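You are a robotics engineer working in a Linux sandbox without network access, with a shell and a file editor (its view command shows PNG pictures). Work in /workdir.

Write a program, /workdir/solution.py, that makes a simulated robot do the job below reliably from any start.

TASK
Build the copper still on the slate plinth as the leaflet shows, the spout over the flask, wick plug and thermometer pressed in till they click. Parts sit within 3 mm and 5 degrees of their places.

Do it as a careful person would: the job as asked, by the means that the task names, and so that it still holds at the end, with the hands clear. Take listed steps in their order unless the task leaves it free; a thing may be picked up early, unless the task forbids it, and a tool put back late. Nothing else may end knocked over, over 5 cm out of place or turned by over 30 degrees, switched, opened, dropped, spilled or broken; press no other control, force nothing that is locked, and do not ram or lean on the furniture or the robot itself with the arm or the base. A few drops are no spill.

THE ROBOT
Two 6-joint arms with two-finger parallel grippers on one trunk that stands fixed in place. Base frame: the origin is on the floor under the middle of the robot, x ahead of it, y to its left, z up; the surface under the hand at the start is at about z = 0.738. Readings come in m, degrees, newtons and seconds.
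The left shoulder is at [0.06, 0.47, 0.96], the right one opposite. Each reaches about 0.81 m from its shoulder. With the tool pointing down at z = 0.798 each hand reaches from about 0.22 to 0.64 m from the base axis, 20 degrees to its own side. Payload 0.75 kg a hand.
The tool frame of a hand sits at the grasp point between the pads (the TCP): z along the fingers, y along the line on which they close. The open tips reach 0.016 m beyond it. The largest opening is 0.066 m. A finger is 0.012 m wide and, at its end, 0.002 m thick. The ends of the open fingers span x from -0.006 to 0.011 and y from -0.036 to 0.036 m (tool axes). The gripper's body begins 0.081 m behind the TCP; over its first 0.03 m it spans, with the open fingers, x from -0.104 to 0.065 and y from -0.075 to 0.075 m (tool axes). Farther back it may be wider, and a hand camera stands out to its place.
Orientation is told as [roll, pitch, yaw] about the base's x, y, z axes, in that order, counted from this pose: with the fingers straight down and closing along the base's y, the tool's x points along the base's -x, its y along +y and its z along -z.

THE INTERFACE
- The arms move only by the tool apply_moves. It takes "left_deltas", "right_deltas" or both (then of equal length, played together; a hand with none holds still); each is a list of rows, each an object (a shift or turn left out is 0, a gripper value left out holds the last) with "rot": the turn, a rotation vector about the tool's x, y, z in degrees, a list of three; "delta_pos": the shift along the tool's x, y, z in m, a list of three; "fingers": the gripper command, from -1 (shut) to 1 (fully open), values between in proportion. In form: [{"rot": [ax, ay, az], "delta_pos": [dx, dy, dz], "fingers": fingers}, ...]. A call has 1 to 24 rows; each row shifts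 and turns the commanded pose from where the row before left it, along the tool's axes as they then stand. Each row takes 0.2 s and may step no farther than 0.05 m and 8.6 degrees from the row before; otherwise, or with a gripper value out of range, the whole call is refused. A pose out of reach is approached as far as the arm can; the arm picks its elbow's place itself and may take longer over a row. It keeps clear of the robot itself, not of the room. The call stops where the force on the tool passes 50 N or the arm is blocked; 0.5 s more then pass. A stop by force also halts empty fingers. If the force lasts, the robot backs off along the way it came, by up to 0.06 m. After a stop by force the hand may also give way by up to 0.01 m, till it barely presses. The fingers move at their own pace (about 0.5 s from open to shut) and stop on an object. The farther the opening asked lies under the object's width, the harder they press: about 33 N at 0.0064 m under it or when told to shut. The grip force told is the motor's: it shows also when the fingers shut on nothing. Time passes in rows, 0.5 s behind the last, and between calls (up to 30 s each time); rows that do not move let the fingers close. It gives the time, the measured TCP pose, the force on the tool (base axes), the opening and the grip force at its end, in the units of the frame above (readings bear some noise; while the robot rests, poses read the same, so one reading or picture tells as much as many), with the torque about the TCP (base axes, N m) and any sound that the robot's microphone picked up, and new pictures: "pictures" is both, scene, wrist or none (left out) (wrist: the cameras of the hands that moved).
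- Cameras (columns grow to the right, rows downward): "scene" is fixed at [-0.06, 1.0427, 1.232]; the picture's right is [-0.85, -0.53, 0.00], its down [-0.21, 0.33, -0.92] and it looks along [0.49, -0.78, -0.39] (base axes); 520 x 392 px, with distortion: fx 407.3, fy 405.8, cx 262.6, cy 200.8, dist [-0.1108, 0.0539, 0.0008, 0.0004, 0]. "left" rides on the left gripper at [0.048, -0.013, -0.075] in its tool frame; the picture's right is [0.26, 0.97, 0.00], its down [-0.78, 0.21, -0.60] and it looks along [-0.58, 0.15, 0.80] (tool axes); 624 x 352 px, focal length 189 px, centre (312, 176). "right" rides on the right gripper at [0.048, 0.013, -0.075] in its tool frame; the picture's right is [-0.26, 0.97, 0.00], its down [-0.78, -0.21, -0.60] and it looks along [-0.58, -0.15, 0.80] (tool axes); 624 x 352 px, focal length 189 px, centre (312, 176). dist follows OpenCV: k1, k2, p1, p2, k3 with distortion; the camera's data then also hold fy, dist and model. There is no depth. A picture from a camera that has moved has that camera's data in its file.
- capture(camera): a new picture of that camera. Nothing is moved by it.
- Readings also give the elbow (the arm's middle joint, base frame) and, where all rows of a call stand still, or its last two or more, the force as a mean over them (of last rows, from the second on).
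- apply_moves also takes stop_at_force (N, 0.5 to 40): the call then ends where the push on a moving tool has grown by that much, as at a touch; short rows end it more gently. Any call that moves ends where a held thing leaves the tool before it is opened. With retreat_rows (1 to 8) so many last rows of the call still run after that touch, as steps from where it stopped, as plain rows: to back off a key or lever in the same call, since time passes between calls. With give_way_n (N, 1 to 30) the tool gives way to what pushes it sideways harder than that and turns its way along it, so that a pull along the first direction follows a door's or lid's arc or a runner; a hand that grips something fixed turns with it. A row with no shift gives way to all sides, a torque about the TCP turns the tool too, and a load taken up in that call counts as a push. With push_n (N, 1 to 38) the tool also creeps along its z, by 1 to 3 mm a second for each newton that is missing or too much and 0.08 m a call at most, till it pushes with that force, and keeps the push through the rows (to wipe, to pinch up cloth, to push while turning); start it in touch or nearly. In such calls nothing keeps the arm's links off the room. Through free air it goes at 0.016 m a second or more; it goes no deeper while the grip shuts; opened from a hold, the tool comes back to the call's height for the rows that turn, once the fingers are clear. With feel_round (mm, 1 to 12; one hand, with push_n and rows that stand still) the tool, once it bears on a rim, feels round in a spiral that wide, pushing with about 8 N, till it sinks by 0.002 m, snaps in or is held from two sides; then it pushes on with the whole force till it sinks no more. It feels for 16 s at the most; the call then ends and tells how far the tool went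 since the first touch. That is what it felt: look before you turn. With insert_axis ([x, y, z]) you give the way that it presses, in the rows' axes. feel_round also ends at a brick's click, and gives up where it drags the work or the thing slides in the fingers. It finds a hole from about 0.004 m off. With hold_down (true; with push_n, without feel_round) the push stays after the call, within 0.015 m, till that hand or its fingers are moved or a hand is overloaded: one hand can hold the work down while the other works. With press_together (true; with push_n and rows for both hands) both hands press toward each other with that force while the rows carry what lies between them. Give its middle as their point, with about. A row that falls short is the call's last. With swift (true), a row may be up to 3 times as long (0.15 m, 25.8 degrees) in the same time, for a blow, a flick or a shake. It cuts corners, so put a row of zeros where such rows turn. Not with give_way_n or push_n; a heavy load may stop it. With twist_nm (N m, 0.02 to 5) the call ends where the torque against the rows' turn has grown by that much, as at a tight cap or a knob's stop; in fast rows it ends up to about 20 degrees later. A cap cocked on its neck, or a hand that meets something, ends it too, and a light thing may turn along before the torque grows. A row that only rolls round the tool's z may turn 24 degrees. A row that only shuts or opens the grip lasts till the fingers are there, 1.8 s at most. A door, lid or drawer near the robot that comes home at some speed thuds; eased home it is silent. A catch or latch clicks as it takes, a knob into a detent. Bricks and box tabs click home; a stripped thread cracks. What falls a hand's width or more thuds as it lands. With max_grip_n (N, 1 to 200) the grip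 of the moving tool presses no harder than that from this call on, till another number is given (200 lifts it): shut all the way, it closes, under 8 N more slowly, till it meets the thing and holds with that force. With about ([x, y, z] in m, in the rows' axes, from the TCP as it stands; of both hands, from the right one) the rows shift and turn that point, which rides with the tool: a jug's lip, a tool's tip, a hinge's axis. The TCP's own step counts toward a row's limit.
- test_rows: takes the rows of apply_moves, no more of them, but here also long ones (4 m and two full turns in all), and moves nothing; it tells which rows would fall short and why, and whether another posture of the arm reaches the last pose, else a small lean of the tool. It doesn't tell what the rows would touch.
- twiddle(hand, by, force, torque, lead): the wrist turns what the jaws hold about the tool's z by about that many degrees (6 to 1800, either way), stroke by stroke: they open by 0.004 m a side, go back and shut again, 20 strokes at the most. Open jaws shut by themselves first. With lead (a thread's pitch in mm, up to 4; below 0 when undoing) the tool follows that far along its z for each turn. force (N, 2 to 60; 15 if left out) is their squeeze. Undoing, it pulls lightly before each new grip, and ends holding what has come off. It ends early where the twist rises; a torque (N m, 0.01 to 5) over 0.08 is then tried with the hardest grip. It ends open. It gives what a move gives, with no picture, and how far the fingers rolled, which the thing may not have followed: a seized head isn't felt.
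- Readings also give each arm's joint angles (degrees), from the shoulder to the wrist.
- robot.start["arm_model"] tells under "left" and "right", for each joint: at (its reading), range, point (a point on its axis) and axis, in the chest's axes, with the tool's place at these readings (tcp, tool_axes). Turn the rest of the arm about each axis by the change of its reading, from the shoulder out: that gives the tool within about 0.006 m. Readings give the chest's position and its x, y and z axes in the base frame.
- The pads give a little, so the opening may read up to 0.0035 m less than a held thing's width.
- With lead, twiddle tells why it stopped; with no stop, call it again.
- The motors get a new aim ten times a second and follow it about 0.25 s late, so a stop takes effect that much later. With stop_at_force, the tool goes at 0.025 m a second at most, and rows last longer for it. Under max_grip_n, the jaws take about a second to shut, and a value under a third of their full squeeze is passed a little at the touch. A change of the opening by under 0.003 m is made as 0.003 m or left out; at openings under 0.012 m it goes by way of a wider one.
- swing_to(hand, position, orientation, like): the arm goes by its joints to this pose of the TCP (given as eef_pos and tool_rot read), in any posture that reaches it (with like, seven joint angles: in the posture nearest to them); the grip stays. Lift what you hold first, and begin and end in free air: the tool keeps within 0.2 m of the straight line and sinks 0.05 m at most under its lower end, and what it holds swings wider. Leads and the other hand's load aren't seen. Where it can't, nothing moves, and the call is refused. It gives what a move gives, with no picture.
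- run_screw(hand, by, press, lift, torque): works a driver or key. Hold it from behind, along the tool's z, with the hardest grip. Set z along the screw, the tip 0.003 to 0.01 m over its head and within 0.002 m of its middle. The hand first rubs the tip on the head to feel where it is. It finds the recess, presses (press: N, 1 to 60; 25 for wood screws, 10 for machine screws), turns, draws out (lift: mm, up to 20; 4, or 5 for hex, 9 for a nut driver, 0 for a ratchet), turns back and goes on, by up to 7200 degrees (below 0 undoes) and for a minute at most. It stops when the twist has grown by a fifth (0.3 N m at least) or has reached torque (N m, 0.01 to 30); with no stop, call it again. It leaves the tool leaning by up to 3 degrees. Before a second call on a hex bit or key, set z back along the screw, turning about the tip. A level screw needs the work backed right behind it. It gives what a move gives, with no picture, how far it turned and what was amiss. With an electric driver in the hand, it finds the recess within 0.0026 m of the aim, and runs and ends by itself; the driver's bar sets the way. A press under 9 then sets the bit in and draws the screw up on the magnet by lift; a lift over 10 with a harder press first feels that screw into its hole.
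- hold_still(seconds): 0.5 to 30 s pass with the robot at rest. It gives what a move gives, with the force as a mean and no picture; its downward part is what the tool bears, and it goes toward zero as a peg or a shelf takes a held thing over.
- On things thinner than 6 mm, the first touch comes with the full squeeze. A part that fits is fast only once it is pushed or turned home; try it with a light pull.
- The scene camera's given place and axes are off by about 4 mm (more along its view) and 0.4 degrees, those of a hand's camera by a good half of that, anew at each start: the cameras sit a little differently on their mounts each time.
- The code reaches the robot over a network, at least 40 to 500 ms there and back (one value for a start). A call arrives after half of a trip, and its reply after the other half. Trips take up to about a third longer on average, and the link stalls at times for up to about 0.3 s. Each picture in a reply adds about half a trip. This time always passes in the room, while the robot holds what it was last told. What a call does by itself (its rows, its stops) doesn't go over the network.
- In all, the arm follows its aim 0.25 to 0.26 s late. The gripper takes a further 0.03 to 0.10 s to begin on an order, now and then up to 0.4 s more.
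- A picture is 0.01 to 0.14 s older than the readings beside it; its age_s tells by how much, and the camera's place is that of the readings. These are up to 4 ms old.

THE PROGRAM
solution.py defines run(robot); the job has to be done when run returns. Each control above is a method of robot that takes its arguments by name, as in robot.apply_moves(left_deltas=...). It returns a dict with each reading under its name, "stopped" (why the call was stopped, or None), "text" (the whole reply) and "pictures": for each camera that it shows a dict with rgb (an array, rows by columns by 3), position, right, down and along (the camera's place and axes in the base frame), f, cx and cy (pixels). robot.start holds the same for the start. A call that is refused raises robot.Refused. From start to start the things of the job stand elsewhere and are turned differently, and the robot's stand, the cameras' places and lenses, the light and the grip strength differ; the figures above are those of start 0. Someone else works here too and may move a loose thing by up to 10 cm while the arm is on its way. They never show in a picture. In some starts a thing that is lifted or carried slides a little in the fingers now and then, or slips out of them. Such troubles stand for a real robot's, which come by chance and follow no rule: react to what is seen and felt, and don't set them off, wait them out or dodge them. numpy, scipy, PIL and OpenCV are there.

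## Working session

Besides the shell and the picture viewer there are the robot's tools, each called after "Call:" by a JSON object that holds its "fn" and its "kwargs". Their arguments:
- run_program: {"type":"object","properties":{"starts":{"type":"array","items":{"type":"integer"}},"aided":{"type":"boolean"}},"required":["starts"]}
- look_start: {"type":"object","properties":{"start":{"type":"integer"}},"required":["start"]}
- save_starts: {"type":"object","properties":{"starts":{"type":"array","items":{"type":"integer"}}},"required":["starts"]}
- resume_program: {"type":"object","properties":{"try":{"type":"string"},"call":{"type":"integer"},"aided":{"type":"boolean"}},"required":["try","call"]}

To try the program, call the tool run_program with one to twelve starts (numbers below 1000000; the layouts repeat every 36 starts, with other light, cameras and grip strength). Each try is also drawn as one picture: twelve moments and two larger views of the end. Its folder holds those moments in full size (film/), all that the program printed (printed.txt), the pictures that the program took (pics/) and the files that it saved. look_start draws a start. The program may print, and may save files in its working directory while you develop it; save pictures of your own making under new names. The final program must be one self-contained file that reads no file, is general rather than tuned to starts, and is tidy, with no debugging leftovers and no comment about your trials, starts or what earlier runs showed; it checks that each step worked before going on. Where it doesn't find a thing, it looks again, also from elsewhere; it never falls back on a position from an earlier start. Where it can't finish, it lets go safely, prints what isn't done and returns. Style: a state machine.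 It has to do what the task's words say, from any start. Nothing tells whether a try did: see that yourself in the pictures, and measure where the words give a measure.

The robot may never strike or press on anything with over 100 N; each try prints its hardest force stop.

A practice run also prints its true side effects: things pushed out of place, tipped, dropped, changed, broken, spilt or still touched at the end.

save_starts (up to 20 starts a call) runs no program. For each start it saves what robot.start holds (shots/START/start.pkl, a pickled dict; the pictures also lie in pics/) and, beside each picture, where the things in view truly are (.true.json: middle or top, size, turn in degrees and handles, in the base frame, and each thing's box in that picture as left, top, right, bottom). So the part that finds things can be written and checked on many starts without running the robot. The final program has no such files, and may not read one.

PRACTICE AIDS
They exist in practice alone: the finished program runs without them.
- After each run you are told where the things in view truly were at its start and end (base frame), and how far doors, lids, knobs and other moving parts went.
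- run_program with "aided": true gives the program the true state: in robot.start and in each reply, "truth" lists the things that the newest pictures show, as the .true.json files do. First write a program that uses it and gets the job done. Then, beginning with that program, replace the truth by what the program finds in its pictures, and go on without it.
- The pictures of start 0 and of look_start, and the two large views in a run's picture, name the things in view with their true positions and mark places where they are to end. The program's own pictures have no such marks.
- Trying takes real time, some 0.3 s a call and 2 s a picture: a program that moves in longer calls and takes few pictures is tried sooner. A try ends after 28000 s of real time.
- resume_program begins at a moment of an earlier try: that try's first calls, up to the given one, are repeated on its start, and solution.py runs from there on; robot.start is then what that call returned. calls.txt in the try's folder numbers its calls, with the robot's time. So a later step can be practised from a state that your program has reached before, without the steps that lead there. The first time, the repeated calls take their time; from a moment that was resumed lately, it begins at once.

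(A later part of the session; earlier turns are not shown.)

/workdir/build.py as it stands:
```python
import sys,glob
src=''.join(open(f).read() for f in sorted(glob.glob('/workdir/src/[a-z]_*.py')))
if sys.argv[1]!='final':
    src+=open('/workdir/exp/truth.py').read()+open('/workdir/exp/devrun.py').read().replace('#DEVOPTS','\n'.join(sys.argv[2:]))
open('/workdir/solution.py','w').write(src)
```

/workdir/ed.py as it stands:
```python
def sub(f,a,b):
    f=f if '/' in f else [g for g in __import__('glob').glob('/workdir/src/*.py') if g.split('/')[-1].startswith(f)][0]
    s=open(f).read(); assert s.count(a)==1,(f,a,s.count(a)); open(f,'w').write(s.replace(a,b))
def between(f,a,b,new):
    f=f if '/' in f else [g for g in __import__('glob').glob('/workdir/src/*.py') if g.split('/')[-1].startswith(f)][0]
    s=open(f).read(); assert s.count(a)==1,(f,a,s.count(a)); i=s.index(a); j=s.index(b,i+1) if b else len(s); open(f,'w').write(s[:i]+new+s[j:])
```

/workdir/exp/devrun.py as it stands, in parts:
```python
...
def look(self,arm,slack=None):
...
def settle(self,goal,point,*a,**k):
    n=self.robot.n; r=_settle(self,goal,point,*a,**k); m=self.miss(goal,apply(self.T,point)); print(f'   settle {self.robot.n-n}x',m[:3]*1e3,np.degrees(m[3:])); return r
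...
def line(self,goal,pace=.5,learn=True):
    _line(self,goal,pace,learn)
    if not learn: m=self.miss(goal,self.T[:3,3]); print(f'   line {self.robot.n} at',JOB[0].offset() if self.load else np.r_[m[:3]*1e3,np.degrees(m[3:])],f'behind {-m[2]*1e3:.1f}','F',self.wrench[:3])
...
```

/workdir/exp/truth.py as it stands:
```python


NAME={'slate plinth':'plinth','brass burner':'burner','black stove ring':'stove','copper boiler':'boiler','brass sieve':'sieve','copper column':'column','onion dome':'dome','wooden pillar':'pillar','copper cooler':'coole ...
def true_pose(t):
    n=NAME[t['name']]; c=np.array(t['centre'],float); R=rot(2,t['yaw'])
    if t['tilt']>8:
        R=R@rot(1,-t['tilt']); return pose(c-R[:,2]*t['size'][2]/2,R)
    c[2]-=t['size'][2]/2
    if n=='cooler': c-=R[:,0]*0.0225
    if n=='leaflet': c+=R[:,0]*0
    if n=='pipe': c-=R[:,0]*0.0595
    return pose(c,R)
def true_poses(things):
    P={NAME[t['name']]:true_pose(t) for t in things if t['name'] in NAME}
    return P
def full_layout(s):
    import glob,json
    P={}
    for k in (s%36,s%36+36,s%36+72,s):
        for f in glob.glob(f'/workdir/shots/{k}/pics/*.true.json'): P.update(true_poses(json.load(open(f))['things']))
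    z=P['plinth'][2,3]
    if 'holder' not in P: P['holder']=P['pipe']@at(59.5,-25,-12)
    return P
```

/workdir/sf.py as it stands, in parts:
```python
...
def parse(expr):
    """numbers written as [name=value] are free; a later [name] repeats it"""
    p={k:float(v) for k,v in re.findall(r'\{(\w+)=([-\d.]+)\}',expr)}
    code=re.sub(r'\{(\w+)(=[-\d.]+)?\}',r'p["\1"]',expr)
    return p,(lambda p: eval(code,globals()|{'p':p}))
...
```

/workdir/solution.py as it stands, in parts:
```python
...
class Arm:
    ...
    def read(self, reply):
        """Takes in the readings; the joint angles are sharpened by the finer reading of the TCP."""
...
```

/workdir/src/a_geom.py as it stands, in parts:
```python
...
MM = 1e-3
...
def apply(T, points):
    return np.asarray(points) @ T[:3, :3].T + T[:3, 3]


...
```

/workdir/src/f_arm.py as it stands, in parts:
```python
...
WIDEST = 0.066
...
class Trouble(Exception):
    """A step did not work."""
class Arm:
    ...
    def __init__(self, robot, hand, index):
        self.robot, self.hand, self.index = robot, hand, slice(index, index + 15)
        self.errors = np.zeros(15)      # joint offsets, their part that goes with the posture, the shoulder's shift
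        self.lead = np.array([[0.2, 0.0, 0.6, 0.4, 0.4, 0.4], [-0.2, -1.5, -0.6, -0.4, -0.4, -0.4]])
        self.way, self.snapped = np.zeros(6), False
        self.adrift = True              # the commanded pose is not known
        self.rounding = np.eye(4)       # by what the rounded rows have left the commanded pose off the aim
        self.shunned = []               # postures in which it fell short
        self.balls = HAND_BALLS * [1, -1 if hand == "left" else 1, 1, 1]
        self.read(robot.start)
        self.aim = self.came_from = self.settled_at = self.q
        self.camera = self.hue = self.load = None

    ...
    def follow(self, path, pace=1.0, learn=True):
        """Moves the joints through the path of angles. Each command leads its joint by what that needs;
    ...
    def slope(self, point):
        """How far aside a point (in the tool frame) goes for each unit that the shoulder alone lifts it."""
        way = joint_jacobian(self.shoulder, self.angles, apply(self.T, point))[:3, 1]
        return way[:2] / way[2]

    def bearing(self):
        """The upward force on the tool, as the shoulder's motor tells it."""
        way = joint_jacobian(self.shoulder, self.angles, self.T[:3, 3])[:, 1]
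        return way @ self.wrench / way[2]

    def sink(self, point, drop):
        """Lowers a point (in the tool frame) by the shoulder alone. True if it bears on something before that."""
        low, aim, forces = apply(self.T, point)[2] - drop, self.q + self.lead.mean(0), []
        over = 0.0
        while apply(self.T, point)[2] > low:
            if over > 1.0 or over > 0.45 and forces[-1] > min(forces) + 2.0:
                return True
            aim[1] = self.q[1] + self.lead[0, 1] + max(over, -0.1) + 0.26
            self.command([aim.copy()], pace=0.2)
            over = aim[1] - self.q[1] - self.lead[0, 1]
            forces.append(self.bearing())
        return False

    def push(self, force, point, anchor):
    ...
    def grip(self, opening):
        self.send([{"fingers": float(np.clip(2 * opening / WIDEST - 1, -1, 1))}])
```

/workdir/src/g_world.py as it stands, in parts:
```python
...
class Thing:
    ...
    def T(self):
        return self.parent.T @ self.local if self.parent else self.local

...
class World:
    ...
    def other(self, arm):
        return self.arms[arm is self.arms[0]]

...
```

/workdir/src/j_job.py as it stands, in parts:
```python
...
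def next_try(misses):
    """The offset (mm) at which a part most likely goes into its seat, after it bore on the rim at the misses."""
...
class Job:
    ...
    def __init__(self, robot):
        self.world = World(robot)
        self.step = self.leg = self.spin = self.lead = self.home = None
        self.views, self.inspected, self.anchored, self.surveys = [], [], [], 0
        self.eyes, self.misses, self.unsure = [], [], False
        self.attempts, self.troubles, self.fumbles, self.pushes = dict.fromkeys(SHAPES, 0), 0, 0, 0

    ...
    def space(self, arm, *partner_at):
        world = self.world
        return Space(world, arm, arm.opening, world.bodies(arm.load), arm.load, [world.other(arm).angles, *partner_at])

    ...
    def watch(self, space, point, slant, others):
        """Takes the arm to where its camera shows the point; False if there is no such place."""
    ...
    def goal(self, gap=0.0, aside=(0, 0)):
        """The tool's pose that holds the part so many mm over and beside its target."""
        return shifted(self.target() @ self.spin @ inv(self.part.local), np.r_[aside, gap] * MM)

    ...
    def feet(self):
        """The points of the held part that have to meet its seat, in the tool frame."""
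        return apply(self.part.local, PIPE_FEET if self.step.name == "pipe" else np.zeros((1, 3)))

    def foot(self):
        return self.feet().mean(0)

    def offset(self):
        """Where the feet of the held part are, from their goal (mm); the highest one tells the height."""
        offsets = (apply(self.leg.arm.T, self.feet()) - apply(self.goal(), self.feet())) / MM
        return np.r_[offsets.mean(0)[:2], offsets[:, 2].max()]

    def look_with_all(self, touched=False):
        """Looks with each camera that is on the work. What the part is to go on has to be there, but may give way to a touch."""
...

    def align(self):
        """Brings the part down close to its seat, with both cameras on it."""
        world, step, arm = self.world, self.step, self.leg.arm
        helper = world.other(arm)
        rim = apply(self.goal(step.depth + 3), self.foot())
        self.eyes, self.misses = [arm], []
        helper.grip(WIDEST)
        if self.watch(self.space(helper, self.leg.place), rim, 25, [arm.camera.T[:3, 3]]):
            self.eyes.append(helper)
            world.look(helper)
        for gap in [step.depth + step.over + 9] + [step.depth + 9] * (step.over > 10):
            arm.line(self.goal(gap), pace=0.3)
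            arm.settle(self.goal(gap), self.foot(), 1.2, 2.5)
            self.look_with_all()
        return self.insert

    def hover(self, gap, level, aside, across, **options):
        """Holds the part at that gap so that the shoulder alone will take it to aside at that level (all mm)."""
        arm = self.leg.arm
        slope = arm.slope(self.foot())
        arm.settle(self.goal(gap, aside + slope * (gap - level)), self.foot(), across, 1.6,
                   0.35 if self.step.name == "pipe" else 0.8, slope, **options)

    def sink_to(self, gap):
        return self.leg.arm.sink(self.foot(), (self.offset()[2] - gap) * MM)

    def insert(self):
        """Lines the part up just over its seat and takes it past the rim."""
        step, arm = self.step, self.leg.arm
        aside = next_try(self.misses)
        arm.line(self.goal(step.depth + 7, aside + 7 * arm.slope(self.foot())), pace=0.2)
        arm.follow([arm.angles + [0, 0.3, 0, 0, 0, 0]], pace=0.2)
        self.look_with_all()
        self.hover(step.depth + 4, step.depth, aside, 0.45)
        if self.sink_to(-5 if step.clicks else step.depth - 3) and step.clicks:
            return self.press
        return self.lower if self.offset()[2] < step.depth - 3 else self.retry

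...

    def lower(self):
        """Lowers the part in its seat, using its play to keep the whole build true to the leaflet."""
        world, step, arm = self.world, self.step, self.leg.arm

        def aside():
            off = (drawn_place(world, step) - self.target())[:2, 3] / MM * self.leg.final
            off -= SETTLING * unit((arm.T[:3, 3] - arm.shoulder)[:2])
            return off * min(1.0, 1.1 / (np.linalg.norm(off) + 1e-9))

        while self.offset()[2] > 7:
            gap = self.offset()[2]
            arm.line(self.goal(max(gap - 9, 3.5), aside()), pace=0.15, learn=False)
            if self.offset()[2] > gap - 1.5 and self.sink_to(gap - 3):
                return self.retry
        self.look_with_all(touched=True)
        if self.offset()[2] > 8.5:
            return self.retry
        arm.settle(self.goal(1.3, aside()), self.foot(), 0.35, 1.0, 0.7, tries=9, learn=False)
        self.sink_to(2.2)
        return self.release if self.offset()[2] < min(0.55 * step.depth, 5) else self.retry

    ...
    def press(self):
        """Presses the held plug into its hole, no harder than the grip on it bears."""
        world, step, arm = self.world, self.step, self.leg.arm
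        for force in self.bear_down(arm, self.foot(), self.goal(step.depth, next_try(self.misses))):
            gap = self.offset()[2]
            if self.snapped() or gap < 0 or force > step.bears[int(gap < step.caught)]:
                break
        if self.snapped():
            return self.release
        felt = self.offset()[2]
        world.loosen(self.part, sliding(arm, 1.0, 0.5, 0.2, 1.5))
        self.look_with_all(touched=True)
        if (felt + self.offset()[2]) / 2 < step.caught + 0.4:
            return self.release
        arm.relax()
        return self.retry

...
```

View /workdir/v/o.png

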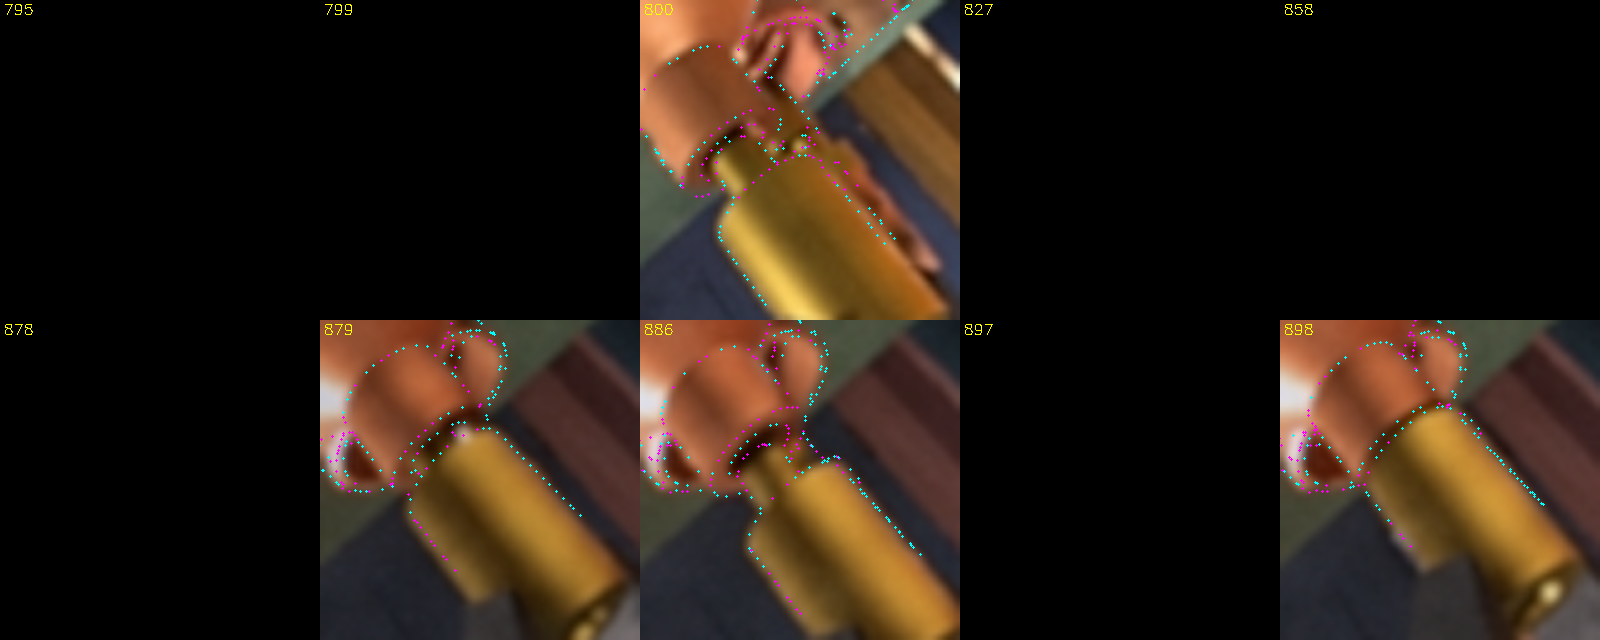

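```bash
cd /workdir && cat > e.py <<'E'
from ed import *
between('j_','''    def align(self):''','''    def hover(''','''    def post_helper(self):
        """Takes the other hand to where its camera sees the farthest foot over its seat, from a new side."""
        world, arm = self.world, self.leg.arm
        helper, rim = world.other(arm), apply(self.goal(self.step.depth + 3), self.feet()[-1])
        if self.watch(self.space(helper, self.leg.place), rim, 25, [self.eyes[-1].camera.T[:3, 3]]):
            self.eyes = [arm, helper]
            world.look(helper)

    def align(self):
        """Brings the part down close to its seat, with both cameras on it."""
        step, arm = self.step, self.leg.arm
        self.eyes, self.touches = [arm], []
        self.world.other(arm).grip(WIDEST)
        self.post_helper()
        for gap in [step.depth + step.over + 9] + [step.depth + 9] * (step.over > 10):
            arm.line(self.goal(gap), pace=0.3)
            arm.settle(self.goal(gap), self.foot(), 1.2, 2.5)
            self.look_with_all()
        if len(self.feet()) > 1:
            self.post_helper()
        return self.insert

''')
between('j_','''        aside = next_try(self.misses)''','''    def lower(''','''        aside = next_try(self.touches)
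        arm.line(self.goal(step.depth + 7, aside + 7 * arm.slope(self.foot())), pace=0.2)
        arm.follow([arm.angles + [0, 0.3, 0, 0, 0, 0]], pace=0.2)
        self.look_with_all()
        self.hover(step.depth + 4, step.depth, aside, 0.45)
        bears = self.sink_to(-5 if step.clicks else step.depth - 3)
        trail = (arm.trail - apply(self.goal(), self.foot())) / MM
        self.touches.append(trail[np.argmax(trail[:, 2] < max(step.depth, trail[-1, 2]) + 0.8), :2])
        if bears and step.clicks:
            return self.press
        return self.lower if self.offset()[2] < step.depth - 3 else self.retry

    def retry(self):
        """The part bore on the rim: lifts it for a try a little to the side."""
        step = self.step
        self.leg.arm.line(self.goal(max(self.offset()[2], step.depth) + 9), pace=0.3)
        if len(self.touches) > 9:
            raise Trouble(f"the {step.name} does not go in")
        self.look_with_all(touched=True)
        if len(self.touches) % 3 == 0:
            self.post_helper()
        return self.insert

''')
sub('j_','next_try(self.misses))):','next_try(self.touches[:-1]))):')
sub('j_','self.eyes, self.misses, self.unsure','self.eyes, self.touches, self.unsure')
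sub('f_','''        over = 0.0
        while apply(self.T, point)[2] > low:''','''        over, self.trail = 0.0, [apply(self.T, point)]
        while self.trail[-1][2] > low:''')
sub('f_','''            forces.append(self.bearing())
''','''            forces.append(self.bearing())
            self.trail.append(apply(self.T, point))
''')
sub('f_','''        self.shunned = []               # postures in which it fell short
''','''        self.shunned = []               # postures in which it fell short
        self.trail = []                 # the places that were passed when it last sank
''')
E
python e.py; grep -n "misses" src/*.py exp/devrun.py; ls runs/039_start107/ck | grep "7[78]"; ls runs/039_start126/ck | grep "_8[56]"; python build.py dev "DEV['resume']='/workdir/runs/039_start107/ck/ck_789_align.pkl'" "DEV['stop']=('thermometer','approach')"
```

```text
src/j_job.py:15:def next_try(misses):
src/j_job.py:16:    """The offset (mm) at which a part most likely goes into its seat, after it bore on the rim at the misses."""
src/j_job.py:19:    for miss in misses:
ck_1078_align.pkl
ck_577_insert.pkl
ck_771_approach.pkl
ck_771_choose.pkl
ck_777_grasp.pkl
ck_784_lift.pkl
ck_786_carry.pkl
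ck_789_align.pkl
ck_977_carry.pkl
ck_850_lift.pkl
ck_852_carry.pkl
ck_855_align.pkl
ck_863_insert.pkl
```

Call:
{"fn": "resume_program", "kwargs": {"try": "039_start107", "call": 789, "aided": true}}

```text
start 107: the program ran to its end; ended at 1326 s after 37 calls; force stops 0; side effects: none; picture: runs/040_start107/film.png
truly, at the start (base frame, m): slate plinth middle [0.451, -0.002, 0.757], turned -86.0 degrees; brass burner middle [0.325, 0.201, 0.758], turned -108.0 degrees; black stove ring middle [0.311, 0.065, 0.773], turned 171.0 degrees; copper boiler middle [0.487, 0.308, 0.784], turned 1.0 degrees; brass sieve middle [0.617, -0.007, 0.761], turned -119.0 degrees; copper column middle [0.489, 0.212, 0.769], turned -129.0 degrees; onion dome middle [0.333, 0.408, 0.776], turned 103.0 degrees; wooden pillar middle [0.324, -0.17, 0.785], turned -88.0 degrees; copper cooler middle [0.399, -0.343, 0.785], turned -22.0 degrees; cooling coil middle [0.422, -0.436, 0.791], turned -90.0 degrees; receiving flask middle [0.312, -0.012, 0.775], turned 167.0 degrees; swan neck pipe middle [0.578, -0.329, 0.797], turned -88.0 degrees; wick plug middle [0.523, -0.19, 0.753], turned 162.0 degrees; round thermometer middle [0.655, -0.194, 0.757], turned -49.0 degrees; pipe holder middle [0.553, -0.33, 0.777], turned -88.0 degrees
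truly, at the end (base frame, m): slate plinth middle [0.451, -0.002, 0.757], turned -86.0 degrees; brass burner middle [0.446, 0.083, 0.778], turned -106.0 degrees; black stove ring middle [0.445, 0.083, 0.793], turned 174.0 degrees; copper boiler middle [0.445, 0.083, 0.854], turned -23.0 degrees; copper column middle [0.445, 0.083, 0.909], turned -143.0 degrees; onion dome middle [0.445, 0.083, 0.956], turned 70.0 degrees; wooden pillar middle [0.453, -0.037, 0.805], turned -88.0 degrees; copper cooler middle [0.456, -0.061, 0.879], turned -84.0 degrees; cooling coil middle [0.454, -0.037, 0.896], turned 5.0 degrees; receiving flask middle [0.458, -0.11, 0.795], turned 148.0 degrees; swan neck pipe middle [0.449, 0.023, 0.975], turned -85.0 degrees; round thermometer middle [0.655, -0.194, 0.757], turned -49.0 degrees; pipe holder middle [0.553, -0.329, 0.777], turned -87.0 degrees
Not in place: thermometer
VERDICT cooler 1.7 z-0.2 t0 y2; thermometer 347.4 z-259.5 t0 y0;
```

```bash
cd /workdir && ls && wc -l src/*.py && cat build.py && cat ds.sh && ls runs | tail -20
```

```text
ba.py
ba0.py
ba0_005_start4.pkl
ba0_007_start7.pkl
ba0_010_start30.pkl
ba1.py
ba1_cams.pkl
build.py
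c1.py
cache
ck.py
col.pkl
d1.py
d10.py
d11.py
d12.py
d13.py
d2.py
d3.py
d4.py
d5.py
d6.py
d7.py
d8.py
d9.py
dev.py
ds.sh
e.py
ed.py
em.py
em2.py
exp
j2.py
j3.py
jl.py
jq.py
jt.py
lab.py
lay.py
lg.py
low.py
lst.py
mon.sh
mont.py
o1.txt
o2.txt
old
ov.py
pall.sh
par.json
par.sh
par2.sh
pics
plot_layouts.py
pu.py
rad.py
runs
rv.py
s1.py
s2.py
s3.py
s4.py
sec.sh
sf.py
shots
show.py
shp.py
sk.py
solution.py
src
st.py
start0
sv.py
t1.py
t10.py
t11.py
t12.py
t13.py
t14.py
t15.py
t16.py
t17.py
t18.py
t19.py
t2.py
t20.py
t21.py
t3.py
t4.py
t5.py
t6.py
t7.py
t8.py
t9.py
top.py
tr.py
v
z.py
   105 src/a_geom.py
   197 src/b_solids.py
   113 src/c_parts.py
   161 src/d_view.py
    83 src/e_fit.py
   335 src/f_arm.py
   285 src/g_world.py
   416 src/h_plan.py
   323 src/i_find.py
   620 src/j_job.py
  2638 total
import sys,glob
src=''.join(open(f).read() for f in sorted(glob.glob('/workdir/src/[a-z]_*.py')))
if sys.argv[1]!='final':
    src+=open('/workdir/exp/truth.py').read()+open('/workdir/exp/devrun.py').read().replace('#DEVOPTS','\n'.join(sys.argv[2:]))
open('/workdir/solution.py','w').write(src)
#!/bin/bash
# short view of dev logs
for r in "$@"; do echo "== $r"; python - $r <<'PY'
import sys,re
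o=[]
for l in open(f'/workdir/runs/{sys.argv[1]}/dev.txt'):
    w=l.split()
    if not w: continue
    if w[0]=='approach': o.append(f"\n{w[1][:4]}@{w[3]}{w[6][0].upper()}{'' if w[7] not in('onto=table','onto=holder') else '>'+w[7][5]}{'s' if w[8]!='risk=0' else ''}c{float(w[9][5:]):.0f}")
    elif w[0] in('survey','inspect','retry','push_home','put_aside'): o.append(w[0][:4]+'@'+w[w.index('call')+1])
    elif w[0] in('TROUBLE','REFUSED','Not','The','Traceback','VERDICT'): o.append('<'+l.strip()[:170 if w[0]=='VERDICT' else 70]+'>')
    elif w[0]=='SOUND': o.append(w[3].strip("']")+w[1])
    elif w[0]=='stray': o.append(re.sub(' +',' ',l.strip()))
    elif w[0]=='find' and w[2]=='no': o+=['no-'+w[1][:4]]*(w[1]!='holder' and 'no-'+w[1][:4] not in o[-6:])
    elif w[0]=='find' and '*' not in w[3] and w[1]!='holder': o.append('?'+w[1][:4])
    elif w[0]=='true':
        v=[[float(x) for x in g.split()] for g in re.findall(r'\[([^\]]*)\]',l)]; h=lambda a:(a[0]**2+a[1]**2)**.5
        o.append(f"t{v[0][0]:.0f} s{h(v[1]):.1f}{'' if abs(v[1][2])<1.1 else f'z{v[1][2]:.0f}'} p{h(v[2]):.1f} e{h(v[3]):.1f}")
print(re.sub(r' t0 s[01]\.\d p[01]\.\d e[01]\.\d','',' '.join(o).replace(' \n',' | ')))
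PY
done
033_start93
034_start93
035_start93
036_start87
036_start90
036_start92
036_start94
036_start95
037_start101
037_start96
037_start97
037_start98
037_start99
038_start98
039_start102
039_start106
039_start107
039_start126
039_start130
040_start107
```

```bash
cd /workdir && python build.py dev && python -c "import ast;ast.parse(open('solution.py').read())" && df -h /workdir | tail -1
```

```text
/dev/vda        252G   15G   67G  19% /
```

Call:
{"fn": "run_program", "kwargs": {"starts": [129,140,127,124,113], "aided": true}}

```text
start 129: the program ran to its end; ended at 1858 s after 1120 calls; force stops 0; side effects: none; picture: runs/041_start129/film.png
truly, at the start (base frame, m): slate plinth middle [0.633, -0.08, 0.754], turned -157.0 degrees; brass burner middle [0.276, 0.138, 0.755], turned -159.0 degrees; black stove ring middle [0.364, 0.069, 0.77], turned 76.0 degrees; copper boiler middle [0.516, 0.304, 0.781], turned 16.0 degrees; brass sieve middle [0.389, 0.287, 0.758], turned -45.0 degrees; copper column middle [0.304, -0.131, 0.766], turned -170.0 degrees; onion dome middle [0.296, 0.318, 0.773], turned 106.0 degrees; wooden pillar middle [0.282, -0.262, 0.782], turned -172.0 degrees; copper cooler middle [0.307, -0.487, 0.782], turned -119.0 degrees; cooling coil middle [0.368, -0.275, 0.788], turned -27.0 degrees; receiving flask middle [0.68, -0.398, 0.772], turned 36.0 degrees; swan neck pipe middle [0.506, -0.432, 0.794], turned -101.0 degrees; wick plug middle [0.422, -0.054, 0.75], turned 160.0 degrees; round thermometer middle [0.356, -0.389, 0.754], turned -57.0 degrees; knurled spindle middle [0.413, 0.417, 0.791], turned -92.0 degrees; black hand wheel middle [0.329, 0.427, 0.757], turned -92.0 degrees
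truly, at the end (base frame, m): slate plinth middle [0.595, -0.102, 0.754], turned 179.0 degrees; brass burner middle [0.68, -0.103, 0.775], turned 125.0 degrees; black stove ring middle [0.679, -0.103, 0.79], turned 24.0 degrees; copper boiler middle [0.679, -0.102, 0.851], turned -73.0 degrees; copper column middle [0.679, -0.102, 0.906], turned 92.0 degrees; onion dome middle [0.68, -0.102, 0.953], turned -1.0 degrees; wooden pillar middle [0.561, -0.101, 0.802], turned 60.0 degrees; copper cooler middle [0.539, -0.099, 0.876], turned 177.0 degrees; cooling coil middle [0.56, -0.101, 0.893], turned -98.0 degrees; receiving flask middle [0.487, -0.1, 0.792], turned 72.0 degrees; swan neck pipe middle [0.62, -0.101, 0.972], turned 180.0 degrees; round thermometer middle [0.68, -0.101, 1.014], turned 63.0 degrees; knurled spindle middle [0.413, 0.417, 0.791], turned -92.0 degrees; black thumb nut middle [0.331, 0.505, 0.758], turned -92.0 degrees; black hand wheel middle [0.329, 0.427, 0.757], turned -92.0 degrees; brass spacer middle [0.416, 0.492, 0.771], turned -92.0 degrees
The still is built.
VERDICT cooler 1.9 z-0.2 t0 y-2; pipe 2.5 z0.5 t0 y1; thermometer 2.5 z0.5 t0 y-0;

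start 140: the program ran to its end; ended at 1784 s after 1137 calls; force stops 0; side effects: none; picture: runs/041_start140/film.png
truly, at the start (base frame, m): slate plinth middle [0.545, -0.021, 0.749], turned -169.0 degrees; brass burner middle [0.462, 0.176, 0.75], turned 57.0 degrees; black stove ring middle [0.243, 0.208, 0.765], turned -174.0 degrees; copper boiler middle [0.47, 0.288, 0.776], turned 99.0 degrees; brass sieve middle [0.272, 0.082, 0.753], turned -100.0 degrees; copper column middle [0.367, 0.135, 0.761], turned 180.0 degrees; onion dome middle [0.343, 0.343, 0.768], turned 21.0 degrees; wooden pillar middle [0.274, -0.221, 0.777], turned -146.0 degrees; copper cooler middle [0.333, -0.428, 0.777], turned -108.0 degrees; cooling coil middle [0.595, -0.191, 0.783], turned 131.0 degrees; receiving flask middle [0.325, -0.001, 0.767], turned 166.0 degrees; swan neck pipe middle [0.482, -0.344, 0.789], turned -90.0 degrees; wick plug middle [0.587, -0.324, 0.745], turned -134.0 degrees; round thermometer middle [0.575, -0.394, 0.749], turned 82.0 degrees; knurled spindle middle [0.353, 0.456, 0.786], turned -89.0 degrees; leaflet middle [0.664, 0.321, 0.868], turned -89.0 degrees
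truly, at the end (base frame, m): slate plinth middle [0.522, -0.059, 0.749], turned 166.0 degrees; brass burner middle [0.605, -0.079, 0.77], turned -76.0 degrees; black stove ring middle [0.604, -0.08, 0.785], turned 119.0 degrees; copper boiler middle [0.605, -0.079, 0.846], turned 140.0 degrees; copper column middle [0.605, -0.079, 0.901], turned 152.0 degrees; onion dome middle [0.605, -0.079, 0.948], turned -72.0 degrees; wooden pillar middle [0.488, -0.051, 0.797], turned -151.0 degrees; copper cooler middle [0.466, -0.046, 0.871], turned 167.0 degrees; cooling coil middle [0.488, -0.052, 0.888], turned 148.0 degrees; receiving flask middle [0.418, -0.033, 0.787], turned 156.0 degrees; swan neck pipe middle [0.547, -0.065, 0.966], turned 167.0 degrees; wick plug middle [0.605, -0.079, 0.789], turned -172.0 degrees; knurled spindle middle [0.353, 0.456, 0.786], turned -89.0 degrees; brass spacer middle [0.351, 0.531, 0.766], turned -89.0 degrees; black hand wheel middle [0.268, 0.461, 0.752], turned -89.0 degrees; brass spacer middle [0.35, 0.601, 0.766], turned -89.0 degrees
The still is built.
VERDICT

start 127: the program ran to its end; ended at 1734 s after 1106 calls; force stops 0; side effects: none; picture: runs/041_start127/film.png
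truly, at the start (base frame, m): slate plinth middle [0.618, -0.115, 0.75], turned 30.0 degrees; brass burner middle [0.364, -0.053, 0.751], turned 179.0 degrees; black stove ring middle [0.407, 0.203, 0.766], turned -91.0 degrees; copper boiler middle [0.511, 0.185, 0.777], turned -107.0 degrees; brass sieve middle [0.397, 0.068, 0.754], turned -129.0 degrees; copper column middle [0.655, 0.15, 0.762], turned 169.0 degrees; onion dome middle [0.488, 0.302, 0.769], turned 57.0 degrees; wooden pillar middle [0.371, -0.241, 0.778], turned -104.0 degrees; copper cooler middle [0.348, -0.37, 0.778], turned -11.0 degrees; cooling coil middle [0.326, -0.467, 0.784], turned 12.0 degrees; receiving flask middle [0.687, -0.376, 0.768], turned -167.0 degrees; swan neck pipe middle [0.557, -0.39, 0.79], turned -92.0 degrees; wick plug middle [0.668, -0.287, 0.746], turned 101.0 degrees; round thermometer middle [0.42, -0.518, 0.75], turned -116.0 degrees; knurled spindle middle [0.511, 0.434, 0.787], turned -94.0 degrees; black hand wheel middle [0.427, 0.447, 0.753], turned -94.0 degrees
truly, at the end (base frame, m): slate plinth middle [0.577, -0.129, 0.75], turned 14.0 degrees; brass burner middle [0.495, -0.15, 0.771], turned 161.0 degrees; black stove ring middle [0.495, -0.15, 0.786], turned -129.0 degrees; copper boiler middle [0.495, -0.15, 0.847], turned -151.0 degrees; copper column middle [0.495, -0.151, 0.902], turned 138.0 degrees; onion dome middle [0.495, -0.151, 0.949], turned 3.0 degrees; wooden pillar middle [0.612, -0.12, 0.798], turned -176.0 degrees; copper cooler middle [0.634, -0.115, 0.872], turned 13.0 degrees; cooling coil middle [0.611, -0.119, 0.889], turned -46.0 degrees; receiving flask middle [0.681, -0.103, 0.788], turned -175.0 degrees; swan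 neck pipe middle [0.552, -0.135, 0.968], turned 15.0 degrees; round thermometer middle [0.494, -0.151, 1.009], turned -162.0 degrees; black hand wheel middle [0.427, 0.447, 0.753], turned -94.0 degrees; black thumb nut middle [0.433, 0.524, 0.754], turned -94.0 degrees; knurled spindle middle [0.511, 0.434, 0.787], turned -94.0 degrees; black thumb nut middle [0.437, 0.589, 0.754], turned -94.0 degrees
The still is built.
VERDICT

start 124: the program ran to its end; ended at 1621 s after 1058 calls; force stops 0; side effects: none; picture: runs/041_start124/film.png
truly, at the start (base frame, m): slate plinth middle [0.478, -0.062, 0.756], turned 172.0 degrees; brass burner middle [0.366, 0.101, 0.756], turned 3.0 degrees; black stove ring middle [0.536, 0.133, 0.771], turned 40.0 degrees; copper boiler middle [0.372, 0.188, 0.782], turned 8.0 degrees; copper column middle [0.516, 0.275, 0.767], turned -155.0 degrees; onion dome middle [0.298, 0.346, 0.774], turned 85.0 degrees; wooden pillar middle [0.446, -0.258, 0.783], turned 40.0 degrees; copper cooler middle [0.25, -0.462, 0.784], turned -93.0 degrees; cooling coil middle [0.235, -0.354, 0.789], turned -131.0 degrees; receiving flask middle [0.238, -0.255, 0.773], turned 11.0 degrees; swan neck pipe middle [0.476, -0.434, 0.795], turned -97.0 degrees; wick plug middle [0.385, -0.398, 0.752], turned 167.0 degrees; round thermometer middle [0.564, -0.342, 0.756], turned 6.0 degrees; pipe holder middle [0.451, -0.432, 0.775], turned -97.0 degrees; knurled spindle middle [0.402, 0.451, 0.793], turned -93.0 degrees; black hand wheel middle [0.318, 0.462, 0.758], turned -93.0 degrees
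truly, at the end (base frame, m): slate plinth middle [0.477, -0.063, 0.756], turned 172.0 degrees; brass burner middle [0.561, -0.075, 0.776], turned -21.0 degrees; black stove ring middle [0.561, -0.075, 0.791], turned 5.0 degrees; copper boiler middle [0.561, -0.075, 0.852], turned 5.0 degrees; copper column middle [0.561, -0.075, 0.907], turned 100.0 degrees; onion dome middle [0.561, -0.075, 0.954], turned -41.0 degrees; wooden pillar middle [0.442, -0.059, 0.803], turned 59.0 degrees; copper cooler middle [0.419, -0.057, 0.878], turned 173.0 degrees; cooling coil middle [0.443, -0.06, 0.894], turned 123.0 degrees; receiving flask middle [0.37, -0.048, 0.793], turned 14.0 degrees; swan neck pipe middle [0.502, -0.067, 0.973], turned 173.0 degrees; knurled spindle middle [0.402, 0.451, 0.793], turned -93.0 degrees; black hand wheel middle [0.318, 0.462, 0.758], turned -93.0 degrees; black thumb nut middle [0.322, 0.54, 0.759], turned -93.0 degrees; brass spacer middle [0.406, 0.526, 0.773], turned -93.0 degrees; peg board middle [0.361, 0.528, 0.768], turned -93.0 degrees
The still is built.
VERDICT

start 113: the program ran to its end; ended at 1206 s after 814 calls; force stops 0; side effects: none; picture: runs/041_start113/film.png
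truly, at the start (base frame, m): slate plinth middle [0.516, -0.037, 0.762], turned -97.0 degrees; brass burner middle [0.357, 0.086, 0.762], turned -143.0 degrees; black stove ring middle [0.365, 0.232, 0.777], turned -30.0 degrees; copper boiler middle [0.518, 0.4, 0.788], turned -162.0 degrees; brass sieve middle [0.311, -0.05, 0.766], turned -84.0 degrees; copper column middle [0.287, 0.323, 0.773], turned -7.0 degrees; onion dome middle [0.347, 0.438, 0.78], turned 0.0 degrees; wooden pillar middle [0.261, -0.244, 0.789], turned 154.0 degrees; copper cooler middle [0.223, -0.357, 0.79], turned -93.0 degrees; cooling coil middle [0.394, -0.031, 0.795], turned -95.0 degrees; receiving flask middle [0.318, -0.326, 0.78], turned -164.0 degrees; swan neck pipe middle [0.457, -0.341, 0.801], turned -96.0 degrees; wick plug middle [0.585, -0.325, 0.758], turned 116.0 degrees; round thermometer middle [0.388, -0.446, 0.759], turned 121.0 degrees; leaflet middle [0.684, 0.387, 0.881], turned -91.0 degrees; knurled spindle middle [0.377, 0.532, 0.799], turned -91.0 degrees
truly, at the end (base frame, m): slate plinth middle [0.514, -0.039, 0.762], turned -96.0 degrees; brass burner middle [0.523, 0.047, 0.782], turned -125.0 degrees; black stove ring middle [0.524, 0.046, 0.797], turned 16.0 degrees; copper boiler middle [0.525, 0.047, 0.858], turned 173.0 degrees; copper column middle [0.524, 0.047, 0.913], turned 81.0 degrees; onion dome middle [0.524, 0.046, 0.96], turned -150.0 degrees; wooden pillar middle [0.511, -0.073, 0.809], turned 146.0 degrees; copper cooler middle [0.508, -0.096, 0.884], turned -98.0 degrees; cooling coil middle [0.511, -0.073, 0.901], turned -107.0 degrees; receiving flask middle [0.503, -0.146, 0.8], turned -156.0 degrees; swan neck pipe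 middle [0.517, -0.012, 0.979], turned -96.0 degrees; wick plug middle [0.523, 0.047, 0.801], turned -171.0 degrees; round thermometer middle [0.523, 0.046, 1.021], turned -127.0 degrees; knurled spindle middle [0.377, 0.532, 0.799], turned -91.0 degrees; black hand wheel middle [0.292, 0.54, 0.764], turned -91.0 degrees; brass spacer middle [0.378, 0.607, 0.779], turned -91.0 degrees
truly, parts that move: light switch rocker turns from -7 (shut) to 7 (open) degrees: 7 at the start, 7 to 7 on the way, 7 at the end
The still is built.
VERDICT boiler 2.6 z-0.5 t0 y-0; cooler 0.8 z-0.2 t0 y-2;
```

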